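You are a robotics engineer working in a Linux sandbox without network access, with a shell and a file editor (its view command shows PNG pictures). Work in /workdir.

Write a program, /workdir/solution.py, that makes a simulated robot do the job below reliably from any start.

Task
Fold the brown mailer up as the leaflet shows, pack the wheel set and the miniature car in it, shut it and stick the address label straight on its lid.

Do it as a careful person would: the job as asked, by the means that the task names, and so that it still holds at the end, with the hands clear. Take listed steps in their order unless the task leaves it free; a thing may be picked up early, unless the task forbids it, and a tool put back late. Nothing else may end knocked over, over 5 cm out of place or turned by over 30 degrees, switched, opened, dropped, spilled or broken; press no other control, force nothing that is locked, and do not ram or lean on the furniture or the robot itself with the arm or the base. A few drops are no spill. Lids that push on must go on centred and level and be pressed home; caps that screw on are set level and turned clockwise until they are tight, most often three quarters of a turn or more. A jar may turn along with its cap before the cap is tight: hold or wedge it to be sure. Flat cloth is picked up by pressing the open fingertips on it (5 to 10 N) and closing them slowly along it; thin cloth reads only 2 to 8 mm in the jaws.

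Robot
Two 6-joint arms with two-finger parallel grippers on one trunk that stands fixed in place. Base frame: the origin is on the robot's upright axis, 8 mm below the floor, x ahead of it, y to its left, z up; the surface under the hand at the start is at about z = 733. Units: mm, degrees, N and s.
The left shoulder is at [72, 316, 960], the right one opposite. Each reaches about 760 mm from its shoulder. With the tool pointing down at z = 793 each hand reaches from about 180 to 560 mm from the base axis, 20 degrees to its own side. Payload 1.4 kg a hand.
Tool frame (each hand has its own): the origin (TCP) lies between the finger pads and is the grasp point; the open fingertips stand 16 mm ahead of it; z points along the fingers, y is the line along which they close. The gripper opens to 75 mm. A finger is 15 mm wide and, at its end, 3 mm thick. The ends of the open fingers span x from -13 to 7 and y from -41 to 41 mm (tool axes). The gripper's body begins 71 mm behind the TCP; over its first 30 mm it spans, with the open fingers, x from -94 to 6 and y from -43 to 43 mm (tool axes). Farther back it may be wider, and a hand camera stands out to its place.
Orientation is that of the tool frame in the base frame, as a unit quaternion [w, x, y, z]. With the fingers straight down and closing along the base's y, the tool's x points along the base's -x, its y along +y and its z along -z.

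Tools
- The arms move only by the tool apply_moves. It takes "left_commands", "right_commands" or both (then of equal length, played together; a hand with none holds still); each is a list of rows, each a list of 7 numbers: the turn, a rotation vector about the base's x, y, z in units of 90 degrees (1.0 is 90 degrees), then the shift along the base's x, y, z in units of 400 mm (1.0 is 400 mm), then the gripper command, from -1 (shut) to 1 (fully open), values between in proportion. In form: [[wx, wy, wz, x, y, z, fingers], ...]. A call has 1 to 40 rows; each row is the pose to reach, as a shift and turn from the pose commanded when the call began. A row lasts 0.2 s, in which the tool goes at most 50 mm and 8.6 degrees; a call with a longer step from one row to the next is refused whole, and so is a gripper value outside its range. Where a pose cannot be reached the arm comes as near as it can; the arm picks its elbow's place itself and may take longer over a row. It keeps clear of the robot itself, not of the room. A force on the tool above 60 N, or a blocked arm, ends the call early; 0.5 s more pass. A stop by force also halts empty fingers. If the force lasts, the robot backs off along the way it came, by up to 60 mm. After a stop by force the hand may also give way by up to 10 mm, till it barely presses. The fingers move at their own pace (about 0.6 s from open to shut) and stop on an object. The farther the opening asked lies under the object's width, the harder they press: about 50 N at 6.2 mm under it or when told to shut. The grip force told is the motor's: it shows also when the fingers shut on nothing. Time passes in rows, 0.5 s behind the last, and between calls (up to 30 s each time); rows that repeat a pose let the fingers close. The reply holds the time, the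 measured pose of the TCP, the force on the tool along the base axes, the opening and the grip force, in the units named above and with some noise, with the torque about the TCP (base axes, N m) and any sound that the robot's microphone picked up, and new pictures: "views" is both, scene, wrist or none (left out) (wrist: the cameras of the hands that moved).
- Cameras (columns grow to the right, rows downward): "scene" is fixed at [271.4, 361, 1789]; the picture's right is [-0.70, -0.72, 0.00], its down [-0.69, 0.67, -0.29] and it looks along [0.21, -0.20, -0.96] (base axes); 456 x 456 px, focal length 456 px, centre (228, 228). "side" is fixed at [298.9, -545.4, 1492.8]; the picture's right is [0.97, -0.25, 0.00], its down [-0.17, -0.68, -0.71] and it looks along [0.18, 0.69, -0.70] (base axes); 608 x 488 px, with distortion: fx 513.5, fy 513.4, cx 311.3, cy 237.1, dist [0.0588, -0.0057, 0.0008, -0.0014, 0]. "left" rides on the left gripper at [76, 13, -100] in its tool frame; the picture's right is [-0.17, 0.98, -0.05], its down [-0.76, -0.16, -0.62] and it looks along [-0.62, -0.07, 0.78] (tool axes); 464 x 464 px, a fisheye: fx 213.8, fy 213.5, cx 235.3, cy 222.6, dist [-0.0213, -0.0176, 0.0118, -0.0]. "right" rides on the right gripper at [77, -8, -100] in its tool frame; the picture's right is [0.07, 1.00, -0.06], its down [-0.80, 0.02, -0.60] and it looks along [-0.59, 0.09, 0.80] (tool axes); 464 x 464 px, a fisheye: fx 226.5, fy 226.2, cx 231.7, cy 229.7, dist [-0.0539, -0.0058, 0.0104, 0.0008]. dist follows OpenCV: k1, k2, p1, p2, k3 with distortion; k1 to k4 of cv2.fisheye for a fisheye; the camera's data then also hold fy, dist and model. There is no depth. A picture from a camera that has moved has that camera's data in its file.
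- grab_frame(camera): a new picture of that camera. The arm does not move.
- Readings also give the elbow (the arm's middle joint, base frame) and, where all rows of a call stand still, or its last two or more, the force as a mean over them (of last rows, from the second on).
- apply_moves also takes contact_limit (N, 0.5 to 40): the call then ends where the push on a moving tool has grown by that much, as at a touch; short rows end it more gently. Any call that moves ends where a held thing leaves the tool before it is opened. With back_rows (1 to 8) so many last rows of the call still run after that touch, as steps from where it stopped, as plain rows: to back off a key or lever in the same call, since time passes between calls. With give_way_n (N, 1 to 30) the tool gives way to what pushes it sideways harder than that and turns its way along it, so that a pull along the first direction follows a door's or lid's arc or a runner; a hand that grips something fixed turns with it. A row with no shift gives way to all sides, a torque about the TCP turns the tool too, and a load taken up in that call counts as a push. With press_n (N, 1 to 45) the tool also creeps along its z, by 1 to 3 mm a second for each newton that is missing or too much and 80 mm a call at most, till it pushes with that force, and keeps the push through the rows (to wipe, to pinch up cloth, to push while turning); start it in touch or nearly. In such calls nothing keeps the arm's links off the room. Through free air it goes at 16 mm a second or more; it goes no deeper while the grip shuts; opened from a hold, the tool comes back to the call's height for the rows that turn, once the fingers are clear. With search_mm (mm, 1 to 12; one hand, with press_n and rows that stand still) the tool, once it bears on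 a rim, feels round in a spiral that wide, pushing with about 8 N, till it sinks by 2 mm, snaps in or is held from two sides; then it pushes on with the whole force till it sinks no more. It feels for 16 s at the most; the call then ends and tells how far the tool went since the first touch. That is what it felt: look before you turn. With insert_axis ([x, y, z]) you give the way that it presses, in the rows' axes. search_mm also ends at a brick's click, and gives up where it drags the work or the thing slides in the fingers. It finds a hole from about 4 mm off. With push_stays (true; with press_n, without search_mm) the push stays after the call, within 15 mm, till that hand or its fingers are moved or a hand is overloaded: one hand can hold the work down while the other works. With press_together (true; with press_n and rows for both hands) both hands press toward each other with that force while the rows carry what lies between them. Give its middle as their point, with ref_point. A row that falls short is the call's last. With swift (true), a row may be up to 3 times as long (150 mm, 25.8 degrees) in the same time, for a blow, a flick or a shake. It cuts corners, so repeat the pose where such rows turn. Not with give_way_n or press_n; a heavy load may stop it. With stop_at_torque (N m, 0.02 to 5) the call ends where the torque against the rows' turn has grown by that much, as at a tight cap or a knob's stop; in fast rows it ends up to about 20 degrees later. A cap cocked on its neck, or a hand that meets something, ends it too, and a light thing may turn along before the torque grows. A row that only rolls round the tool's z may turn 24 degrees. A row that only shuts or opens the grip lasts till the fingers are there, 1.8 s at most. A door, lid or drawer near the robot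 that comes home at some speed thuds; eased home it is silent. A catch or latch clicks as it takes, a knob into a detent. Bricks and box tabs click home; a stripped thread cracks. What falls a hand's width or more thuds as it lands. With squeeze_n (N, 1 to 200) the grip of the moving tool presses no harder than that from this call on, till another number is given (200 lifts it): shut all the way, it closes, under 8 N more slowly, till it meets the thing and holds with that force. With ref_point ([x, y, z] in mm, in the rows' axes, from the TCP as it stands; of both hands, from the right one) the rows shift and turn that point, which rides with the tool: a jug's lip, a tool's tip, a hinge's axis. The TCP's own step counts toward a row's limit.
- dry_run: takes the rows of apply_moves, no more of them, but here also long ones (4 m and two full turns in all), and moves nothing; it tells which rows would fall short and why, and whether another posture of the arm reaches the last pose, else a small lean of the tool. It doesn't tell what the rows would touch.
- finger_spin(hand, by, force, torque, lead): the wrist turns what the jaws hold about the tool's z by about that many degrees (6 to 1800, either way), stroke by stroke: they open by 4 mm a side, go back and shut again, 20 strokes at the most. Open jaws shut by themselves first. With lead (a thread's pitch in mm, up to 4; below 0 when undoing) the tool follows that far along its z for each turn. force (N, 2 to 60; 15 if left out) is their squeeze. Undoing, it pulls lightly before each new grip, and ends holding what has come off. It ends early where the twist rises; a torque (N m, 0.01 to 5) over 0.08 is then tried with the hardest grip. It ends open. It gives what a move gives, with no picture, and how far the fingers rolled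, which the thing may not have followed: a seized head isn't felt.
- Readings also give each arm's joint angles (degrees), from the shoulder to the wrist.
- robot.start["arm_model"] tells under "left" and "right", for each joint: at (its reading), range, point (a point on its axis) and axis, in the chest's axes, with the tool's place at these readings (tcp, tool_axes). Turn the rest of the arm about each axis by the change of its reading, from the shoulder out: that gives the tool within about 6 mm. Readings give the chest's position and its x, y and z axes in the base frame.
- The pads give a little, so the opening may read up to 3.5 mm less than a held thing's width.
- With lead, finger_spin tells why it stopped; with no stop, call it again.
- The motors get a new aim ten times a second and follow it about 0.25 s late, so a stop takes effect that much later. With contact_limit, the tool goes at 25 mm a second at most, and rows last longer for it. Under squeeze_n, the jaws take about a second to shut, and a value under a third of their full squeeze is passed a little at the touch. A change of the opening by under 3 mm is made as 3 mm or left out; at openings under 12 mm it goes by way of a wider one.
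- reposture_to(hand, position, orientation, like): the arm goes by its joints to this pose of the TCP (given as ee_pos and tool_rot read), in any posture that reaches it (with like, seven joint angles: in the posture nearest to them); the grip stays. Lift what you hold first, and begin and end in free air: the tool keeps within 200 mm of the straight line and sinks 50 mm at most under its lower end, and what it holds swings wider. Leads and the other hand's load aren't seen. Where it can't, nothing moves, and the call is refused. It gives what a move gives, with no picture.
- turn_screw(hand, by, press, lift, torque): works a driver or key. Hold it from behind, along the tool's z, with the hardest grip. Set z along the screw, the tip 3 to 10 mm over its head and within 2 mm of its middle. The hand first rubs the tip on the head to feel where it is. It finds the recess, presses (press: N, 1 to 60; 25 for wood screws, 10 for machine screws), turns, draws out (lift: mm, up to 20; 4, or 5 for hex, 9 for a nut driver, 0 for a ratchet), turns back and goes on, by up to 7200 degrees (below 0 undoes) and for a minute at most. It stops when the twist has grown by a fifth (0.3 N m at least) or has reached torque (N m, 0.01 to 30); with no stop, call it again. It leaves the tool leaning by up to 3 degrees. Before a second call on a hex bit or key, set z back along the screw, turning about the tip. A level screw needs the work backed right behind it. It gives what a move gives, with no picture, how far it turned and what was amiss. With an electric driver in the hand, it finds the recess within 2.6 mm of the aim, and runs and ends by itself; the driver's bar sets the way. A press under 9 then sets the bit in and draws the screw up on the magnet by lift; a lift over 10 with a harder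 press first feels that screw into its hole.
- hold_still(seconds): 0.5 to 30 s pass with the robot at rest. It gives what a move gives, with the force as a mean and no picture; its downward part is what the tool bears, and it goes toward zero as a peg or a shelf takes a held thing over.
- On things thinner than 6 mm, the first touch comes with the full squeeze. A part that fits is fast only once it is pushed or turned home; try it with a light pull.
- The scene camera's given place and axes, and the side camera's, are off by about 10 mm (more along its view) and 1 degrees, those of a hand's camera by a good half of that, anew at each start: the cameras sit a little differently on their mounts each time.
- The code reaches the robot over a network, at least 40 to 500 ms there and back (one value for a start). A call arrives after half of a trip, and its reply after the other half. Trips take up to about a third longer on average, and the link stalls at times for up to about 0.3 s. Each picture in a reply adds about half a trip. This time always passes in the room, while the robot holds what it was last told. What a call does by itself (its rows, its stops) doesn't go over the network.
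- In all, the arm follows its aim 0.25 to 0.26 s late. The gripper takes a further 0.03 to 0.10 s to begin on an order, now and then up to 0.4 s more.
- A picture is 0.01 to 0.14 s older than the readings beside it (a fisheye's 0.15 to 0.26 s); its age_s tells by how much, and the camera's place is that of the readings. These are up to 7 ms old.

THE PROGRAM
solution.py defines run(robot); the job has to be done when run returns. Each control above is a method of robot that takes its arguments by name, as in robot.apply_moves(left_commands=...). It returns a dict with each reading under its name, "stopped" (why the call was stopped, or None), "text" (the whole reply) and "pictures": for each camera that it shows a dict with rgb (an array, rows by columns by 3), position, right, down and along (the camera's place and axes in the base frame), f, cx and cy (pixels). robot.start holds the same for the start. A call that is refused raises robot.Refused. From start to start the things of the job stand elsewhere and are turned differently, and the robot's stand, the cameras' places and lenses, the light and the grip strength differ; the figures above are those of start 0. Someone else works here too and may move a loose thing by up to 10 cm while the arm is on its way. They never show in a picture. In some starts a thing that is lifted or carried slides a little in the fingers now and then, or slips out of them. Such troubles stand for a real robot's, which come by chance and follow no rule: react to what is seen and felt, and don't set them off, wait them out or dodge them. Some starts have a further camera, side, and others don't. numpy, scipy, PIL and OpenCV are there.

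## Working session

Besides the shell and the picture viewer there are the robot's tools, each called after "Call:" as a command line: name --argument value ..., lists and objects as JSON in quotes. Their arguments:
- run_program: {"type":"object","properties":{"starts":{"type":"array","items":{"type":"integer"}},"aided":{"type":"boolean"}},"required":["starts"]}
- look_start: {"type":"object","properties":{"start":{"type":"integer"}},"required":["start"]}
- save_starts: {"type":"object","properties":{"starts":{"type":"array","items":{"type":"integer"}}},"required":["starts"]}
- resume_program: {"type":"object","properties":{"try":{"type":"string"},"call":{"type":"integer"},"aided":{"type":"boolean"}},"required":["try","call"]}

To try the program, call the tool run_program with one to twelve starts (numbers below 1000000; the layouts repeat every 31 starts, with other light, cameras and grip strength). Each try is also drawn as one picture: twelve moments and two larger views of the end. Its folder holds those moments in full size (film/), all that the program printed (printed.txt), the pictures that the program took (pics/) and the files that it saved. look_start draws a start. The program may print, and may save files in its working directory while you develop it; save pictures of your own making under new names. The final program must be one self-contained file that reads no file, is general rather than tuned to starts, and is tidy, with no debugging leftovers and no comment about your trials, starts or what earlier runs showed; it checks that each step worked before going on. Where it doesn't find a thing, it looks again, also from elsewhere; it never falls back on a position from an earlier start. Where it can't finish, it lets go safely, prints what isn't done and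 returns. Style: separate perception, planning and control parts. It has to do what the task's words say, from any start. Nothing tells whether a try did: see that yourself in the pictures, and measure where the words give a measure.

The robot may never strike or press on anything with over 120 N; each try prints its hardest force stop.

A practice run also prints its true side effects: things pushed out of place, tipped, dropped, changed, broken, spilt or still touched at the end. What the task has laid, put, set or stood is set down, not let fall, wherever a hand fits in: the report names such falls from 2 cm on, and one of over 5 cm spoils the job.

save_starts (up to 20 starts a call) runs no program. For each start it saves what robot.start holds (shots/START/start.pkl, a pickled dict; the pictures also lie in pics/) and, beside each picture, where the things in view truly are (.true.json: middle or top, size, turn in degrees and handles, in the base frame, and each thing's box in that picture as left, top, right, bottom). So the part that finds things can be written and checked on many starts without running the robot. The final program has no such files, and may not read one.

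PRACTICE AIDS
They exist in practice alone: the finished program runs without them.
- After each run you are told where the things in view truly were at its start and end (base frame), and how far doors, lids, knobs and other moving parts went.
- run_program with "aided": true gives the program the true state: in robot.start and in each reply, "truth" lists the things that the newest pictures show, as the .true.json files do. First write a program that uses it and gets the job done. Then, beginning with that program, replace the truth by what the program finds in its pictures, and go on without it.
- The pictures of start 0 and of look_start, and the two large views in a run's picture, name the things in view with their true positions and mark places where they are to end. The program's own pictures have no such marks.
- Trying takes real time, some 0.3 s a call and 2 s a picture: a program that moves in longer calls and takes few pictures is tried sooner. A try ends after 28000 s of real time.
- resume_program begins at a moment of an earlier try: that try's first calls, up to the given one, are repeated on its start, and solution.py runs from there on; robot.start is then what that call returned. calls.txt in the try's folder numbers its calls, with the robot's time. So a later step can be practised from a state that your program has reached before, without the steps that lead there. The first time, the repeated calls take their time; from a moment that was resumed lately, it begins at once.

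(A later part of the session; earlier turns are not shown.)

```bash
cd /workdir && cat src/50_paths.py src/52_folds.py src/54_goods.py
```

```text
# =====================================================================================================
# Planning: poses and paths of the fingertips
# =====================================================================================================

FAST, BRISK, SLOW, CREEP = 200.0, 100.0, 45.0, 20.0
FULL_SQUEEZE = 200


class Step:
    """A waypoint: pose of the fingertips, opening (None keeps it), and a force to exert so far behind the tips."""

    def __init__(self, pose, grip=None, push=(0, 0, 0), behind=0.0):
        self.pose, self.grip, self.push, self.behind = pose, grip, np.array(push, float), behind

    def toward(self, other, share):
        return Step(self.pose.toward(other.pose, share), self.grip + share * (other.grip - self.grip),
                    self.push + share * (other.push - self.push), max(self.behind, other.behind))

    def within(self, frame):
        return Step(frame @ self.pose, self.grip, frame.R @ self.push, self.behind)


class Move:
    """Steps or poses for one hand in one go, then `rest` rows at rest; with `snap` the new opening is asked for at once."""

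    def __init__(self, hand, steps, speed=SLOW, rest=0, snap=False, **options):
        self.hand, self.steps = hand, [step if isinstance(step, Step) else Step(step) for step in steps]
        self.options = dict(options, speed=speed, rest=rest, snap=snap)


def pointing(tip, camera, lean=(0, 0)):
    """Fingers down at a point, the camera on the given side, the hand leaning by so many degrees along x and y."""
    side = unit((camera[0], camera[1], 0))
    return Pose(tip, turn(np.cross(Z, (lean[0], lean[1], 0))) @ np.array([side, np.cross(side, Z), -Z]).T)


def viewing(arm, target, distance, camera, lean):
    """A pose from which the camera sees the target past the fingers; it lies nearer the shoulder where it has to."""
    homeward = unit((arm_foot(arm.hand) - target)[:2])
    poses = []
    for extra in range(0, 50, 4):
        pose = pointing(target, unit(camera[:2]) + extra / 80 * homeward, vec(*lean[:2]) + extra * homeward)
        poses.append(Pose(pose @ (0.25 * (distance + 1.5 * extra) - 47, 0, -distance - 1.5 * extra), pose.R))
    return max(poses, key=lambda pose: min(arm.joint_margins(pose).min(), JOINT_RESERVE))


def resting(hand, table_height):
    return pointing((230, 500 * SIDE[hand], table_height + 250), (-1, -0.5 * SIDE[hand]))


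FIRST_VIEWS = ((0, 25, 0), (75, 15, 15), (60, -10, 35), (0, 10, 40), (-80, 5, 25), (-70, 35, 0), (-10, 10, -12))
WORKING_VIEWS = ((0, 0, 0), (80, 20, 15), (75, -15, 15), (70, 0, 48), (0, 0, 45), (10, 32, 40), (-90, 0, 25), (-80, 45, 0),
                 (0, 45, 0), (0, 20, -15))


def calibration_views(arm, blank, views, distance):
    """Views of the blank; each is given as the camera's turn inward and the lean toward the robot and outward."""
    side, target = SIDE[arm.hand], blank.pose @ (0, 55, 0)
    axes = turn((bearing(target - arm_foot(arm.hand)) + 38 * side) * Z)
    return [viewing(arm, target, distance, axes @ (-cos(roll), -side * sin(roll), 0), axes @ (-back, side * out, 0))
            for roll, back, out in views]


# =====================================================================================================
# Planning: the folds, as moves in the mailer's frame
#
# The long walls are folded with the lid toward the left arm, all the rest with the lid away from the robot.
# A crease keeps about two thirds of a bend that is held for some seconds, so each panel is taken far past its place.
# =====================================================================================================

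CROSSWISE, FACING = 0.0, -90.0
NEAR_END, NEAR_SIDE = (-1, 0), (0, -1)
DWELL = 25


def spring(stiffness, angle, radius):
    """Force with which a panel pushes back, that far from its crease."""
    return stiffness * np.radians(np.clip(angle, 0, 0.42 * max(angle, 0) + 7)) / radius


def beside_long_wall(hand):
    return Move(hand, [Step(pointing((-30, 250 * SIDE[hand], 170), NEAR_END, (-10, 20 * SIDE[hand])), 0)], FAST)


def beside_end(hand, distance=230):
    return Move(hand, [Step(pointing((distance * END[hand], -40, 150), NEAR_SIDE, (15 * END[hand], -15)), 0)], FAST)


def hold_down(hand, spot, camera, lean, force, grip=0, height=40):
    tip = pointing((*spot, 0), camera, lean)
    tip.p[2] = CARD / 2 + np.abs(tip.R[2, :2]) @ (7, grip / 2 + 2.4)
    return [Move(hand, [Step(tip.shifted(height * Z), grip)], FAST), Move(hand, [tip.shifted(8 * Z)], BRISK),
            Move(hand, [tip, Step(tip, grip, -force * Z)], rest=1)]


def prise(hand, panel):
    """One finger holds the card down just inside a crease; the other takes the panel by its edge and rolls it up."""
    end = END[hand]
    crease, outward, width, camera, lean = {
        'flap': (FLAP_HINGE * Y, Y, FLAP_EDGE - FLAP_HINGE, NEAR_END, (-10, 0)),
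        'front': (vec(-45, -HALF_DEPTH, 0), -Y, 63.1, NEAR_END, (-24, 0)),
        'top': (end * TOP_HINGE * X, end * X, INNER_EDGE - TOP_HINGE, NEAR_SIDE, (0, -22))}[panel]
    span, wide = min(width + 6.4, OPEN), min(width + 14, OPEN)

    def at(roll, grip, down=0.0, inward=0.0, out=0.0, up=0.0):
        rolled = turn(np.cross(outward, Z) * (roll - 2.3))
        axes = rolled @ pointing(Z, camera, lean).R
        tip = crease + (out - 6.4) * outward + (CARD / 2 + up + 7 * abs(axes[2, 0])) * Z + rolled @ outward * span / 2
        return Step(Pose(tip, axes), grip, -inward * outward - down * Z)

    return [Move(hand, [at(-4, span, out=7, up=90)], FAST), Move(hand, [at(-4, span, out=7, up=20)], BRISK),
            Move(hand, [at(-4, span, out=7, up=5), at(-4, span, 2, out=7, up=5)], rest=1),
            Move(hand, [at(-4, span, 1.5, 3 if panel == 'top' else 1.5, up=5)], CREEP, rest=1),
            Move(hand, [at(0, span, 3, 2), at(2, span, 30, 3)], rest=1),
            Move(hand, [at(roll, 0, 30) for roll in np.linspace(3, 44, 6)], snap=True, squeeze_n=9),
            Move(hand, [at(roll, 0, 30) for roll in (34, 24, 15)]),
            Move(hand, [at(15, wide, 10), at(15, wide, 5, out=3)], rest=2, snap=True, squeeze_n=FULL_SQUEEZE),
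            Move(hand, [at(15, wide, out=3, up=5), at(15, wide, out=10, up=15), at(5, wide, out=10, up=90)], BRISK)]


def on_long_wall(outward, u, angle, radius, lean, push=1.0):
    """Shut fingers against the outside of the front or back wall."""
    along, inward = vec(0, outward * cos(angle), sin(angle)), vec(0, -outward * sin(angle), cos(angle))
    tip = vec(u, outward * HALF_DEPTH, 0) + radius * along - inward * (0, 4, 3)
    return Step(pointing(tip, NEAR_END, (0, outward * lean)), 0, push * spring(170, angle, radius) * inward)


def overfold(hand, u, sweep, effort):
    outward = SIDE[hand]
    lean = sweep[-1][2]
    pressed = Step(on_long_wall(outward, u, 151, 47, lean - 5).pose, 0, effort * vec(0, -7 * outward, -16))
    back = [on_long_wall(outward, u, angle, 47, np.interp(angle, [60, 145], [55, lean]), 0) for angle in (145, 130, 110, 90, 60)]
    return [Move(hand, [on_long_wall(outward, u, *place) for place in sweep]), Move(hand, [pressed], rest=DWELL), Move(hand, back)]


def take_flap():
    def under(angle, grip, lean, radius=42):
        finger = vec(-30, FLAP_HINGE + radius * cos(angle), radius * sin(angle))
        return Step(pointing(finger + vec(0, -cos(lean), sin(lean)) * max(grip - CARD, 0) / 2, NEAR_END, (0, lean)), grip)

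    outside = under(5, 22, 45, 70)
    return [Move(LEFT, [Step(outside.pose.shifted(40 * Z), 22)], FAST),
            Move(LEFT, [outside, under(7, 22, 45), under(25, 22, 48), under(38, 22, 52)]), Move(LEFT, [under(38, 0, 52)], rest=2)]


def swing_lid():
    """Raises the back wall by the flap, with lid and wall drawn taut, so that only the wall's own crease bends."""
    def at(angle, taut=1.0):
        along, lean = vec(0, cos(angle), sin(angle)), np.interp(angle, [0, 40, 130], [52, 50, 10]) if taut else 10
        tip = vec(-30, HALF_DEPTH, 0) + 166 * along + 42 * vec(0, sin(lean), cos(lean))
        return Step(pointing(tip, NEAR_END, (0, lean)), 0, taut * (6 * along + spring(170, angle, 120) * np.cross(X, along)))

    last = at(80, 0).pose
    return [Move(LEFT, [at(angle) for angle in range(0, 141, 10)], BRISK, rest=DWELL),
            Move(LEFT, [at(angle, 0) for angle in range(130, 79, -10)], BRISK), Move(LEFT, [Step(last, 50)], rest=2),
            Move(LEFT, [last.shifted(60 * Z), last.shifted((0, 130, 50))], BRISK)]


def set_back_wall(effort):
    sweep = ((60, 47, 55, 0), (75, 45, 52, 0), (90, 45, 42, 0.4), (110, 45, 35, 0.8), (130, 45, 30), (140, 45, 25))
    return [Move(LEFT, [on_long_wall(1, -20, 40, 130, 45, 0), on_long_wall(1, -20, 45, 75, 55, 0)], FAST),
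            *overfold(LEFT, -20, sweep, effort), beside_long_wall(LEFT)]


def set_front_wall(effort):
    outside = [pointing((45, -HALF_DEPTH - out, w), NEAR_END, (0, -45)) for out, w in ((78, 40), (73, 4), (58, 4))]
    sweep = ((20, 54, 55), (35, 50, 60), (50, 47, 55), (70, 45, 45), (90, 45, 40), (110, 45, 40), (125, 45, 40), (140, 45, 40))
    return [Move(RIGHT, [Step(outside[0], 0)], FAST), Move(RIGHT, outside[1:]), *overfold(RIGHT, 45, sweep, effort),
            beside_long_wall(RIGHT)]


def grip_front_wall(hand, u=45, w=42, lean=25, force=10):
    end = END[hand]
    tip = pointing((end * u, -HALF_DEPTH, w), (end, 0), (end * lean, 2))
    return [Move(hand, [Step(Pose((end * (u + 5), -56, 90), tip.R), 40)], FAST), Move(hand, [tip], BRISK),
            Move(hand, [Step(tip, 0)], rest=3, squeeze_n=FULL_SQUEEZE), Move(hand, [Step(tip, 0, -force * Z)])]


def grip_end_wall(hand):
    tip = pointing((85 * END[hand], -5, 35), NEAR_SIDE, (0, -25))
    return [Move(hand, [Step(tip.shifted((0, -15, 55)), 36)], FAST), Move(hand, [tip], BRISK),
            Move(hand, [Step(tip, 0)], rest=3, squeeze_n=25), Move(hand, [Step(tip, 0, -12 * Z)])]


def fold_ear(hand, wall):
    end, outward = END[hand], {'front': -1, 'back': 1}[wall]
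    leans = {'front': ((15, 15, 15, 15), (-30, -17, -10, 5)), 'back': ((30, 25, 20, 10), (5, -12, -20, -30))}[wall]

    def at(angle, radius=38, push=1.0, up=0.0):
        behind = vec(end * sin(angle), outward * cos(angle), 0)
        tip = vec(end * (EAR_HINGE + radius * cos(angle)), outward * (55 - radius * sin(angle)), 16 + up)
        lean = [np.interp(angle, [0, 60, 90, 150], values) for values in leans] * vec(end, 1)
        return Step(pointing(tip + behind * (CARD / 2 + np.abs(behind) @ (7, 2.4, 0)), (-end, -0.27), lean), 0,
                    -push * spring(57, angle, radius) * behind)

    return [Move(hand, [at(0, 100, up=70), at(-50, 70, up=60)], FAST), Move(hand, [at(-50, 50)], BRISK),
            Move(hand, [at(angle) for angle in range(-45, 91, 15)]), Move(hand, [at(angle) for angle in range(105, 166, 15)], rest=DWELL),
            Move(hand, [at(angle, push=0) for angle in range(150, 89, -15)]), Move(hand, [at(90, push=0, up=65)], BRISK)]


def draw_walls_in(hand):
    """Folding the ears has eased the long walls outward; the fingers draw them back by the tops of the ears."""
    def at(angle, force=0.0, up=0.0):
        v, w = HALF_DEPTH + 64.5 * cos(angle + 35.5), 64.5 * sin(angle + 35.5) + 5 + up
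        return Step(pointing((64 * END[hand], 0, w), (-END[hand], 0), (44 * END[hand], 0)), min(OPEN, 2 * v - 2), -force * Z)

    return [Move(hand, [Step(pointing((130 * END[hand], -20, 110), (-END[hand], 0), (35 * END[hand], 0)), 60), at(79, up=25)], FAST),
            Move(hand, [at(79), at(79, 8)], rest=2), Move(hand, [at(84, 8), at(88, 8)], CREEP, rest=3),
            Move(hand, [at(92, 8), at(96, 8)], CREEP, rest=3), Move(hand, [at(96), at(96, up=45)])]


def on_end_wall(hand, out, w, lean, span=0.0, push=(0, 0), tilt=1.0):
    """One finger so far outside an end of the floor and so high, the other one a span farther out."""
    end = END[hand]
    leaning = turn(end * lean * Y)
    axes = leaning @ pointing(Z, NEAR_SIDE, (0, -20 - 27 * tilt)).R
    tip = vec(end * (HALF_LENGTH + out), 38 * tilt - 8, w) + leaning @ (end * span / 2, 0, 0)
    return Step(Pose(tip, axes), span, (end * push[0], 0, push[1]))


def astride_end_wall(hand, lean=0.0, span=9.7, force=0.0, grip=0.0, behind=0.0):
    step = on_end_wall(hand, 2 - span * cos(lean), 20 + span * sin(lean), lean, span)
    return Step(step.pose, grip, -force * Z, behind)


def roll_end_wall(hand):
    """Raises the outer wall, leads the inner wall over the ears and squeezes both flat."""
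    def between(inner, outer, push):
        across = vec(*outer) - inner
        return on_end_wall(hand, *inner, -bearing(across), min(OPEN, np.hypot(*across)), push)

    under = [on_end_wall(hand, *place, tilt=0) for place in ((145, 45, 30), (140, 4, 30), (124, 4, 30), (114, 12, 38), (106, 24, 50))]
    up = [on_end_wall(hand, out, w, lean, 0, (-w / 150, out / 150), tilt)
          for out, w, lean, tilt in ((98, 42, 62, 0.1), (80, 68, 70, 0.4), (50, 90, 68, 0.8), (12, 103, 60, 1))]
    over = []
    for angle in range(15, 106, 15):
        out, w, radius = (np.interp(angle, [0, 90, 135], values) for values in ((4, 2, -2), (68, 66, 68), (40, 36, 39)))
        outer = np.interp(angle, [15, 45, 135], [25, 8, 4]), np.interp(angle, [15, 90, 135], [50, 30, 15])
        over.append(between((out - radius * sin(angle), w + radius * cos(angle)), outer, (-2 * cos(angle), -2 * sin(angle))))
    over += [between((-34, 48), (3, 20), (1, -2)), between((-28, 38), (3, 18), (2, -3))]
    flat = [astride_end_wall(hand, lean, 9.7 + 48 * sin(lean), 3) for lean in (37, 30, 22, 15, 7, 0)]
    return [Move(hand, under[:1], FAST), Move(hand, under[1:]), Move(hand, up), Move(hand, over),
            Move(hand, flat, rest=2, snap=True, squeeze_n=20), Move(hand, flat[-1:], rest=5, squeeze_n=FULL_SQUEEZE)]


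def press_end_wall(hand, force):
    """The palm presses on top of the wall, the fingers only guiding it, so that its tabs enter the floor."""
    light, hard = (astride_end_wall(hand, force=value, behind=74) for value in (12, force))
    firm = light.toward(hard, 0.7)
    return [Move(hand, [light], rest=2, squeeze_n=6), Move(hand, [firm] * 5 + [hard] * 10 + [light], rest=2)]


def leave_end_wall(hand):
    wide = astride_end_wall(hand, span=40, grip=40)
    free = [pointing((u * END[hand], v, w), NEAR_SIDE, (0, -25)) for u, v, w in ((80, -10, 40), (85, -25, 95))]
    return [Move(hand, [astride_end_wall(hand), wide], rest=2, squeeze_n=FULL_SQUEEZE), Move(hand, free, BRISK)]


def flap_hinge(lid):
    return vec(0, HALF_DEPTH, HEIGHT) + (FLAP_HINGE - LID_HINGE) * vec(0, -sin(lid), cos(lid))


def on_flap(turned, lid, grip=0.0, out=0.0):
    """The left hand, from the end of the box, on the flap that is turned forward from upright."""
    return Step(Pose(flap_hinge(lid), turn(turned * X)) @ pointing((-35 - out, 0, 32 + 0.7 * out), X, (-55, 0)), grip)


def take_upright_flap(lid, flap):
    return [Move(LEFT, [on_flap(lid + flap, lid, 50, out=100)], FAST), Move(LEFT, [on_flap(lid + flap, lid, 50)], BRISK),
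            Move(LEFT, [on_flap(lid + flap, lid)], rest=3)]


def crease_flap(start):
    return [Move(LEFT, [on_flap(turned, -0.58 * turned) for turned in np.linspace(start, 86, 9)], BRISK, rest=DWELL),
            Move(LEFT, [on_flap(80, lid) for lid in (-35, -20, -5, 8)], BRISK), Move(LEFT, [on_flap(78, -2), on_flap(78, -2, 50)], rest=2),
            Move(LEFT, [on_flap(78, -2, 50, out=110)], BRISK), Move(LEFT, [on_flap(5, 0, OPEN, out=130)], FAST)]


def crease_wing(hand):
    """One finger sweeps the wing round to the lid while the other backs the lid."""
    end = END[hand]

    def at(angle, push=1.0, out=0.0, radius=41):
        u, v = WING_HINGE + radius * cos(angle) + 4 * sin(angle) + out, HALF_DEPTH - radius * sin(angle) + 4 * cos(angle)
        span = OPEN if angle < 90 else min(OPEN, np.interp(angle, [90, 110], [75, 56]) - v)
        force = push * spring(110, angle, radius)
        return Step(pointing((end * u, v + span / 2, 123 + 0.6 * out), (-end, 0), (55 * end, 0)), span,
                    (-end * force * sin(angle), -force * max(cos(angle), 0), 0))

    return [Move(hand, [at(-20, out=60)], FAST), Move(hand, [at(-20)], BRISK), Move(hand, [at(angle) for angle in range(0, 91, 15)]),
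            Move(hand, [at(angle) for angle in (*range(100, 161, 10), 165)], rest=DWELL),
            Move(hand, [at(angle, 0) for angle in range(150, 89, -15)]), Move(hand, [at(90, 0, out=90)], BRISK)]


def shut_lid():
    """Astride the flap's crease the left hand bends the flap in behind the front wall; then it presses the lid down."""
    upright = pointing(Z, X, (-10, 0)).R

    def on_lid(lid):
        normal = vec(0, cos(lid), sin(lid))
        return flap_hinge(lid) + 45 * vec(0, sin(lid), -cos(lid)) + CARD / 2 * normal - 15 * X, normal

    def astride(lid, flap, force=2.0, wide=False, up=0.0):
        (behind, normal), along = on_lid(lid), vec(0, -sin(lid + flap), cos(lid + flap))
        on_the_flap = flap_hinge(lid) + (44 if wide else 40) * along - CARD / 2 * np.cross(X, along) - 15 * X
        leaning = turn(max(-12, bearing((behind - on_the_flap)[1:])) * X)
        span = OPEN if wide else min(OPEN, (behind - on_the_flap) @ normal / (leaning[:, 1] @ normal))
        return Step(Pose(on_the_flap + leaning[:, 1] * span / 2 + up * Z, leaning @ upright), span, -force * Y)

    def pressing(lid, lean, force):
        (point, normal), leaning = on_lid(lid), turn(lean * X)
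        return Step(Pose(point - leaning[:, 1] * OPEN / 2, leaning @ upright), OPEN, -force * normal)

    tuck = ((8, 95), (16, 103), (26, 110), (38, 113), (50, 113), (58, 113), (66, 112), (72, 110))
    return [Move(LEFT, [Step(pointing((-170, -20, 230), X, (-30, 0)), OPEN), astride(0, 75, 0, True, 25)], FAST),
            Move(LEFT, [astride(3, 85, 1, True)]), *[Move(LEFT, [astride(*angles)], rest=1) for angles in tuck],
            Move(LEFT, [pressing(73, 25, 2)], rest=2), Move(LEFT, [pressing(79, 20, 3), pressing(85, 15, 4), pressing(90, 10, 6)], CREEP, rest=3),
            Move(LEFT, [pressing(90, 10, 20)], rest=DWELL), Move(LEFT, [pressing(90, 10, 0), pressing(70, 10, 0)])]


HOLD_FOR_LID = hold_down(RIGHT, (10, -20), NEAR_END, (0, -52), 35)
HOLD_FOR_BACK_WALL = hold_down(RIGHT, (-10, -46), NEAR_END, (0, -54), 25, height=12)
HOLD_FOR_FRONT_WALL = [Move(LEFT, [pointing((-50, v, w), NEAR_END, (-10, 0)) for v, w in ((130, 270), (-15, 265), (-15, 100))], FAST),
                       *hold_down(LEFT, (-50, 18), NEAR_END, (-10, 0), 25, height=50)]
HOLD_FOR_EARS = hold_down(RIGHT, (150, -15), NEAR_SIDE, (0, -22), 28, grip=40, height=80)
HOLD_FOR_ROLLING = hold_down(RIGHT, (45, -15), NEAR_SIDE, (20, -24), 20, height=80)
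HOLD_BY_LEFT_WALL = grip_end_wall(LEFT)
HOLD_BY_FRONT_WALL = {hand: grip_front_wall(hand) for hand in HANDS}
GRIP_FOR_TURNING = grip_front_wall(LEFT, u=30, w=32, lean=14, force=1)


# =====================================================================================================
# Planning: the goods and the label
# =====================================================================================================

PACKING_LEAN, GRASP_HEIGHT = 30.0, 7.0
PACKING_PLACES = {WHEEL_SET: 24.0, CAR: -34.0}


class Grasp:
    """The left fingers across a good, leaning along it toward the camera's side."""

    def __init__(self, good, yaw, lean, roll=0.0):
        self.lean, self.opening = lean, min(OPEN, good.size[1] + 28)
        tip = pointing((-3, 0, GRASP_HEIGHT + abs(sin(roll)) * self.opening / 3), X, (lean, 0))
        self.hold = Pose(tip.p, turn(roll * X) @ tip.R)
        self.pose = level_pose(*good.pose.p, yaw) @ self.hold


def plan_grasp(arm, good, others, leans):
    """The squarest grasp that the arm reaches with room for the fingers, or None."""
    options = [(abs(lean - PACKING_LEAN) + abs(skew) + 2 * abs(roll), good.pose.yaw + flip + skew, lean, roll)
               for lean in leans for flip in (0, 180) for skew in (0, -8, 8, -16, 16) for roll in (0, -5, 5, -10, 10)]
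    for _, *angles in sorted(options):
        grasp = Grasp(good, *angles)
        if min(arm.joint_margins(grasp.pose.shifted(w * Z)).min() for w in (0, 50)) > JOINT_RESERVE:
            for grasp.opening in (grasp.opening, good.size[1] + 14):
                if all(other.distance(grasp.pose @ gripper_hull(grasp.opening)).min() > 2 for other in others):
                    return grasp
    return None


def take_good(grasp):
    return [Move(LEFT, [Step(grasp.pose.shifted(60 * Z), grasp.opening)], FAST), Move(LEFT, [grasp.pose], BRISK, rest=1),
            Move(LEFT, [Step(grasp.pose, 0)], rest=5, squeeze_n=20)]


def set_good_down(pose, width):
    return [Move(LEFT, [pose.shifted(2 * Z)], rest=1, carrying=True), Move(LEFT, [Step(pose, 0, -3 * Z)], rest=1),
            Move(LEFT, [Step(pose.shifted(2 * Z), min(OPEN, width + 12))], rest=3, snap=True, squeeze_n=FULL_SQUEEZE),
            Move(LEFT, [pose.shifted(50 * Z), pose.shifted(85 * Z)], BRISK)]


def packing_pose(name, grasp):
    return level_pose(PACKING_PLACES[name], 1.3 * (grasp.lean - PACKING_LEAN) - 4, CARD, -90) @ grasp.hold


def rake(good):
    """Draws a good that lies too far off for a grasp toward the left shoulder."""
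    homeward = unit((arm_foot(LEFT) - good.pose.p) * (1, 1, 0))
    behind = np.max((good.pose.p - good.footprint()) @ homeward)
    tip = pointing(good.pose.p - (behind + 24) * homeward + 6 * Z, np.cross(homeward, Z), 50 * homeward)
    return [Move(LEFT, [Step(tip.shifted(45 * Z), 0)], FAST), Move(LEFT, [tip, tip.shifted(110 * homeward)]),
            Move(LEFT, [tip.shifted(100 * homeward + 60 * Z)], BRISK)]


def laying(v, w, lean, grip=0.0):
    return Step(pointing((0, v, HEIGHT + w), X, (0, -lean)), grip)


def on_label(u, v, w, force=0.0):
    return Step(pointing((u, v, HEIGHT + w), NEAR_SIDE, (-25, 0)), 0, -force * Z)
```

```bash
cd /workdir && cat src/56_stations.py src/60_control.py
```

```text
# =====================================================================================================
# Planning: where on the table each part of the work is done, and how the flat blank gets there
# =====================================================================================================

FLAT_OUTLINE = np.vstack(Mailer(Pose()).rims())
BALANCE_POINT = vec(0, 55, 0)


class Workload:
    """What a series of moves asks of the mailer's place: reach, free room, and table under it."""

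    def __init__(self, moves, shapes, usual):
        self.usual, self.tcps = usual, {}
        for hand in HANDS:
            tcps = [step.pose @ Pose(-TCP_TO_TIP) for move in moves if move.hand == hand and move.options['speed'] < FAST
                    for step in move.steps]
            self.tcps[hand] = np.array([tcp.p for tcp in tcps]), np.array([tcp.R for tcp in tcps])
        steps = [step for move in moves for step in move.steps]
        hull = np.vstack([step.pose @ np.vstack([gripper_hull(step.grip or 0), CAMERA_HULL]) for step in steps]
                         + [rim for angles in shapes for rim in Mailer(Pose(), angles).rims()])
        self.hull = 10 * np.unique(np.round(hull / 10), axis=0)
        self.feet = np.array([step.pose @ (0, side * (step.grip or 0) / 2, 0) for step in steps for side in (-1, 1)
                              if step.pose.p[2] < 10 and step.push[2] < -1] + [(u, v, 0) for u in (-70, 70) for v in (-50, 50)])

    def cost(self, pose, table):
        short = np.concatenate([np.maximum(7 - joint_margins(arm_joints(hand, pose @ p, pose.R @ R)).min(axis=1), 0)
                                for hand, (p, R) in self.tcps.items()])
        distance, angle = self.usual.gap(Pose(pose.p * (1, 1, 0), pose.R))
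        return (0.3 * short.max() + 3 * short.mean() + max(20 - table.clearance(pose @ self.hull).min(), 0)
                + max(15 - table.margin(pose @ self.feet).min(), 0) + (distance / 80) ** 2 + (angle / 12) ** 2)


def workloads():
    walls_up = {'front': 90, 'back': 90}
    rolled = {hand: {hand + ' ' + panel: 90 for panel in ('front ear', 'back ear', 'outer', 'top', 'inner')} for hand in HANDS}

    def end_wall(hand):
        return prise(hand, 'top') + fold_ear(hand, 'back') + fold_ear(hand, 'front') + roll_end_wall(hand)

    walls = (prise(LEFT, 'flap') + prise(RIGHT, 'front') + HOLD_FOR_LID + take_flap() + swing_lid() + set_back_wall(1)
             + HOLD_FOR_FRONT_WALL + set_front_wall(1) + GRIP_FOR_TURNING)
    packing = [packing_pose(name, Grasp(Block(Pose(), (75, 50, 20)), 0, PACKING_LEAN)) for name in PACKING_PLACES]
    finish = ([Move(LEFT, packing), Move(RIGHT, [laying(-21, 44, 58), laying(-55, 12, 62)]), Move(LEFT, [on_label(0, 27, 0)])]
              + take_upright_flap(0, 10) + crease_flap(10) + shut_lid()
              + [move for hand in HANDS for move in HOLD_BY_FRONT_WALL[hand] + crease_wing(hand)])
    return {'long walls': Workload(walls, [{}], level_pose(400, 0, 0, CROSSWISE)),
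            LEFT: Workload(GRIP_FOR_TURNING + HOLD_FOR_EARS + HOLD_FOR_ROLLING + end_wall(LEFT) + draw_walls_in(LEFT), [walls_up],
                           level_pose(420, 0, 0, FACING)),
            RIGHT: Workload(HOLD_BY_LEFT_WALL + end_wall(RIGHT), [{**walls_up, **rolled[LEFT]}], level_pose(420, 20, 0, FACING)),
            'finish': Workload(finish, [{**walls_up, **rolled[LEFT], **rolled[RIGHT]}], level_pose(420, 20, 0, FACING))}


def plan_stations(loads, table):
    """A pose of the mailer for each workload; the last three share one unless a shift pays."""
    places = [(x, y, skew) for x in range(380, 561, 20) for y in range(-100, 261, 20) for skew in (-20, -10, 0, 10, 20)]
    poses = {name: [level_pose(x, y, table.pose.p[2], load.usual.yaw + skew) for x, y, skew in places] for name, load in loads.items()}
    costs = {name: np.array([load.cost(pose, table) for pose in poses[name]]) for name, load in loads.items()}
    groupings = ([(LEFT, RIGHT, 'finish')], [(LEFT, RIGHT), ('finish',)], [(LEFT,), (RIGHT, 'finish')], [(LEFT,), (RIGHT,), ('finish',)])
    best = min(groupings, key=lambda groups: sum(3 + sum(costs[name] for name in group).min() for group in groups))
    return {name: poses[name][np.argmin(sum(costs[member] for member in group))] for group in [('long walls',)] + best for name in group}


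class Cage:
    """Two facing nooks of the flat blank; with a fingertip in each, it has to follow the hands."""

    def __init__(self, left, right):
        self.nooks = {LEFT: left, RIGHT: right}

    def step(self, hand, blank, w, inside=True, down=0.0, squeeze=0.0):
        tip = blank @ (*self.nooks[hand][0 if inside else 1], w)
        homeward = (arm_foot(hand) - tip)[:2]
        lean = np.interp(np.linalg.norm(homeward), [475, 660], [0, 43])
        across = blank.R @ unit((*np.subtract(self.nooks[OTHER[hand]][0], self.nooks[hand][0]), 0))
        return Step(pointing(tip, homeward, lean * unit(homeward)), 0, squeeze * across - down * Z)

    def span(self, route, table):
        """For how many poses of a route it can be kept up; a fingertip may leave the table but not come back onto it."""
        least = np.full(2, np.inf)
        for count, blank in enumerate(route):
            tips = [self.step(hand, blank, 0, inside=count > 0).pose for hand in HANDS]
            left, right = (np.linspace(arm_foot(hand), tip @ (-70, 0, -90), 12)[:, :2] for hand, tip in zip(HANDS, tips))
            margins = table.margin(np.array([tip.p for tip in tips]))
            least = np.minimum(least, margins)
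            if (np.linalg.norm(left[:, None] - right, axis=2).min() < 180
                    or np.any((least < 15) & ((margins > least + 3) | (count == 0)))
                    or min(table.clearance(tip @ gripper_hull(0)).min() for tip in tips) < 10
                    or min(joint_margins(arm_joints(hand, tip @ -TCP_TO_TIP, tip.R)).min() for hand, tip in zip(HANDS, tips)) < 0):
                return count
        return len(route)


def cages():
    ear_and_wall, ear_and_wing, wing_and_flap = (np.array(nook, float) for nook in (
        [(141, 60), (153, 71)], [(102, 121), (126, 127)], [(80, 219), (91, 229)]))
    pairs = [(nook * (end, 1), ear_and_wall * (-end, -1)) for nook in (ear_and_wing, ear_and_wall, wing_and_flap) for end in (-1, 1)]
    return [Cage(*pair[::order]) for pair in pairs for order in (1, -1)]


def plan_strokes(start, goal, table):
    """Cages, each with a stretch of poses, that slide the flat blank to its goal past the feeder and without tipping it."""
    def route(corners):
        legs = [np.linspace(a, b, 2 + int(np.linalg.norm((b - a) * (1, 1, 3)) / 20))[1:] for a, b in zip(corners, corners[1:])]
        return [level_pose(x, y, start.p[2], yaw) for x, y, yaw in np.vstack(corners[:1] + legs)]

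    def room(poses):
        return vec(table.clearance(np.vstack([pose @ FLAT_OUTLINE[::2] for pose in poses])).min(),
                   table.margin(np.array([pose @ BALANCE_POINT for pose in poses])).min())

    first, short_turn, options = vec(*start.p[:2], start.yaw), wrap(goal.yaw - start.yaw), []
    wanted = np.minimum((20, 60), room([start, goal]))
    for whole_turn in [short_turn] + [short_turn - 360 * np.sign(short_turn)] * int(abs(short_turn) > 110):
        last = vec(*goal.p[:2], start.yaw + whole_turn)
        for offset in level_grid(Pose(), 120, 160, 40).reshape(-1, 3):
            for shares in ((0,), (-0.5,), (0.5,), (-0.5, 0.5)):
                poses = route([first] + [(first + last) / 2 + offset + share * whole_turn * Z for share in shares] + [last])
                options.append((np.maximum(wanted - room(poses), 0).sum() + 0.2 * len(poses), poses))
    plans, all_cages = [], cages()
    for cost, poses in sorted(options, key=lambda option: option[0])[:60]:
        strokes = []
        while len(poses) > 1:
            count, cage = max(((cage.span(poses, table), cage) for cage in all_cages), key=lambda option: option[0])
            if count < min(4, len(poses)):
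                break
            strokes.append((cage, poses[:count]))
            poses = poses[count - 1:]
        if len(poses) == 1:
            plans.append((cost + len(strokes), strokes))
        if len(plans) == 6:
            break
    if not plans:
        raise Failure('there is no room to turn the flat mailer')
    return min(plans, key=lambda plan: plan[0])[1]


def plan_parking(good, others, swept, table):
    """The nearest free place for a good, with its length toward the left shoulder."""
    spots = level_grid(level_pose(450, 300, table.pose.p[2], 0), 250, 450, 20).reshape(-1, 3)
    reach = np.linalg.norm((spots - arm_foot(LEFT))[:, :2], axis=1)
    room = np.min([swept.query(spots[:, :2])[0] - 65, table.margin(spots) - 55, table.clearance(spots) - 70, 610 - reach, reach - 240]
                  + [other.distance(spots) - 80 for other in others], axis=0)
    spot = spots[np.argmax(np.minimum(room, 15) - 0.03 * np.linalg.norm(spots - good.pose.p, axis=1))]
    return level_pose(*spot, bearing(arm_foot(LEFT) - spot))


# =====================================================================================================
# Control
# =====================================================================================================

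ROW_TIME, MAX_ROWS, ROW_LIMITS = 0.2, 40, (49.0, 8.2)
JOINT_STIFFNESS = np.radians([78, 75, 78, 11, 10.5, 10])
JOINT_GIVE = vec(0.07, 0.06, 0.06, 0.33, 0.33, 0.33)
JOINT_FRICTION = vec(0.12, 0.22, 0.25, 0.21, 0.2, 0.15)


class Hand:
    """One arm: what it was told and what it reads. Poses are those of the point between the fingertips."""

    def __init__(self, name, reply):
        self.name = name
        self.errors = ArmErrors(name)
        self.heading, self.torque = np.zeros(6), np.zeros(6)
        self.read(reply)
        self.step = Step(self.tip, min(self.width, OPEN))
        self.take_reading_as_aim()
        self.in_doubt = False

    def read(self, reply):
        w, x, y, z = reply[self.name + '_tool_rot']
        self.reading = Pose(reply[self.name + '_ee_pos'], Rotation.from_quat([x, y, z, w]).as_matrix())
        self.q = arm_joints(self.name, self.reading.p, self.reading.R)
        self.width = reply[self.name + '_grip_width']
        self.force = np.array(reply[self.name + '_contact_force'])

    def take_reading_as_aim(self):
        self.command, self.torque, self.in_doubt = self.reading, np.zeros(6), True
        self.recalibrate(self.errors)

    def recalibrate(self, errors):
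        self.errors = errors
        self.step = Step(self.tip, self.step.grip)
        self.aimed_q = self.errors.true_joints(self.aim)

    @property
    def aim(self):
        return self.step.pose

    @property
    def loaded_q(self):
        return self.q - JOINT_GIVE * self.torque

    @property
    def tip(self):
        return self.errors.true_tcp(self.loaded_q, self.heading) @ Pose(TCP_TO_TIP)

    def halfway(self, start, goal):
        """The middle of a wide turn, on the side on which the wrist can make it."""
        step = start.toward(goal, 0.5)
        q = sum(self.errors.true_joints(self.errors.within_reach(end.pose)) for end in (start, goal)) / 2
        return Step(Pose(step.pose.p, arm_chain(self.name, q)[0].R), step.grip)

    def command_for(self, step):
        """The TCP pose to ask for: each joint is led by its friction and by the torque that the push needs."""
        q = self.errors.true_joints(self.errors.within_reach(step.pose))
        self.heading, self.aimed_q = np.clip(self.heading + (q - self.aimed_q) / 0.4, -1, 1), q
        _, points, axes = arm_chain(self.name, q)
        self.torque = np.cross(axes, step.pose @ (0, 0, -step.behind) - points) @ step.push / 1000
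        q = q - self.errors.joint_errors(gravity_torques(self.name, q), self.heading) + JOINT_GIVE * self.torque
        self.step = step
        self.command = arm_chain(self.name, q + JOINT_FRICTION * self.heading + self.torque / JOINT_STIFFNESS)[0]
        return Step(self.command, step.grip)


class Arms:
    """Plays fingertip paths on one or both arms."""

    def __init__(self, robot):
        self.robot, self.sounds = robot, ''
        self.hands = {name: Hand(name, robot.start) for name in HANDS}

    def __getitem__(self, name):
        return self.hands[name]

    def move(self, paths, speed=BRISK, rest=0, snap=False, views=None, carrying=False, **options):
        """paths: for each hand a list of steps or poses; the lists are played in step.

        Card that slips through the fingers stops a call too; unless something is being carried the path goes on.
        """
        for name in paths if snap else ():
            last = self[name].step
            self[name].step = Step(last.pose, paths[name][0].grip, last.push, last.behind)
        states = {name: dict(vars(hand)) for name, hand in self.hands.items()}
        try:
            return self.follow(paths, speed, rest, views, carrying, options)
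        except (self.robot.Refused, Failure) as error:
            for name, hand in self.hands.items():
                if hand.reading is states[name]['reading']:
                    vars(hand).update(states[name])
                else:
                    hand.take_reading_as_aim()
            raise Mishap(str(error))

    def follow(self, paths, speed, rest, views, carrying, options):
        before = {name: Step(self[name].command, self[name].step.grip) for name in HANDS}
        goals = [{name: self[name].command_for(steps[name]) for name in paths} for steps in self.sample(paths, speed, rest)]
        origin = before
        while True:
            goals = self.within_limits(origin, goals)
            pictures = {'views': views} if views and len(goals) <= MAX_ROWS else {}
            reply = self.play(origin, goals[:MAX_ROWS], **options, **pictures)
            stopped = reply['stopped']
            if stopped and ('left the tool' not in stopped or carrying):
                for hand in self.hands.values():
                    hand.take_reading_as_aim()
                raise Mishap(stopped)
            if stopped:
                origin = {name: Step(self[name].reading, {**before, **goals[0]}[name].grip) for name in HANDS}
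                row = int(re.search(r'row (\d+)', stopped).group(1))
                goals = [{**before, **goal} for goal in goals[min(row, len(goals)) - 1:]]
            elif len(goals) > MAX_ROWS:
                origin, goals = goals[MAX_ROWS - 1], goals[MAX_ROWS:]
            else:
                return reply

    @staticmethod
    def within_limits(origin, goals):
        rows = [origin]
        for goal in goals:
            last = rows[-1]
            count = 1 + int(max(max(np.divide(last[name].pose.gap(goal[name].pose), ROW_LIMITS)) for name in goal))
            rows += [{name: last[name].toward(goal[name], k / count) for name in goal} for k in range(1, count + 1)]
        return rows[1:]

    def sample(self, paths, speed, rest):
        now = {name: self[name].step for name in paths}
        rows = []
        for index in range(max(map(len, paths.values()))):
            goal = dict(now)
            for name, path in paths.items():
                if index < len(path):
                    step = path[index] if isinstance(path[index], Step) else Step(path[index])
                    goal[name] = Step(step.pose, now[name].grip if step.grip is None else step.grip, step.push, step.behind)
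            if max(now[name].pose.gap(goal[name].pose)[1] for name in paths) > 100:
                halfway = {name: self[name].halfway(now[name], goal[name]) for name in paths}
                rows += self.stretch(now, halfway, speed)
                now = halfway
            rows += self.stretch(now, goal, speed)
            now = goal
        return rows + rows[-1:] * rest

    @staticmethod
    def stretch(start, goal, speed):
        limits = (speed * ROW_TIME, min(7.0, speed * ROW_TIME * 0.6), 5.0)
        sizes = [(*start[name].pose.gap(goal[name].pose), np.linalg.norm(goal[name].push - start[name].push)) for name in goal]
        count = max(1, int(np.ceil(np.divide(sizes, limits).max() - 1e-6)))
        return [{name: start[name].toward(goal[name], k / count) for name in goal} for k in range(1, count + 1)]

    def play(self, origin, commands, **options):
        def row(start, step):
            return np.r_[turn_vector(step.pose.R @ start.R.T) / 90, (step.pose.p - start.p) / 400,
                         np.clip(2 * step.grip / OPEN - 1, -1, 1)].tolist()

        rows = {name + '_commands': [row(origin[name].pose, steps[name]) for steps in commands] for name in commands[0]}
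        reply = self.robot.apply_moves(**rows, **options)
        self.take(reply)
        if 'out of reach' in reply['text']:
            raise Failure('a hand could not reach its place')
        return reply

    def take(self, reply):
        self.sounds += ''.join(re.findall('heard.*', reply['text']))
        for hand in self.hands.values():
            hand.read(reply)
            hand.in_doubt |= bool(reply['stopped'])

    def settle(self, name):
        """After a stop the commanded pose is known only roughly; in free air it can be set anew."""
        hand = self[name]
        if hand.in_doubt:
            x, y, z, w = Rotation.from_matrix(hand.command.R).as_quat()
            hand.in_doubt = False
            self.take(self.robot.reposture_to(hand=name, position=hand.command.p.tolist(), orientation=[w, x, y, z]))
```

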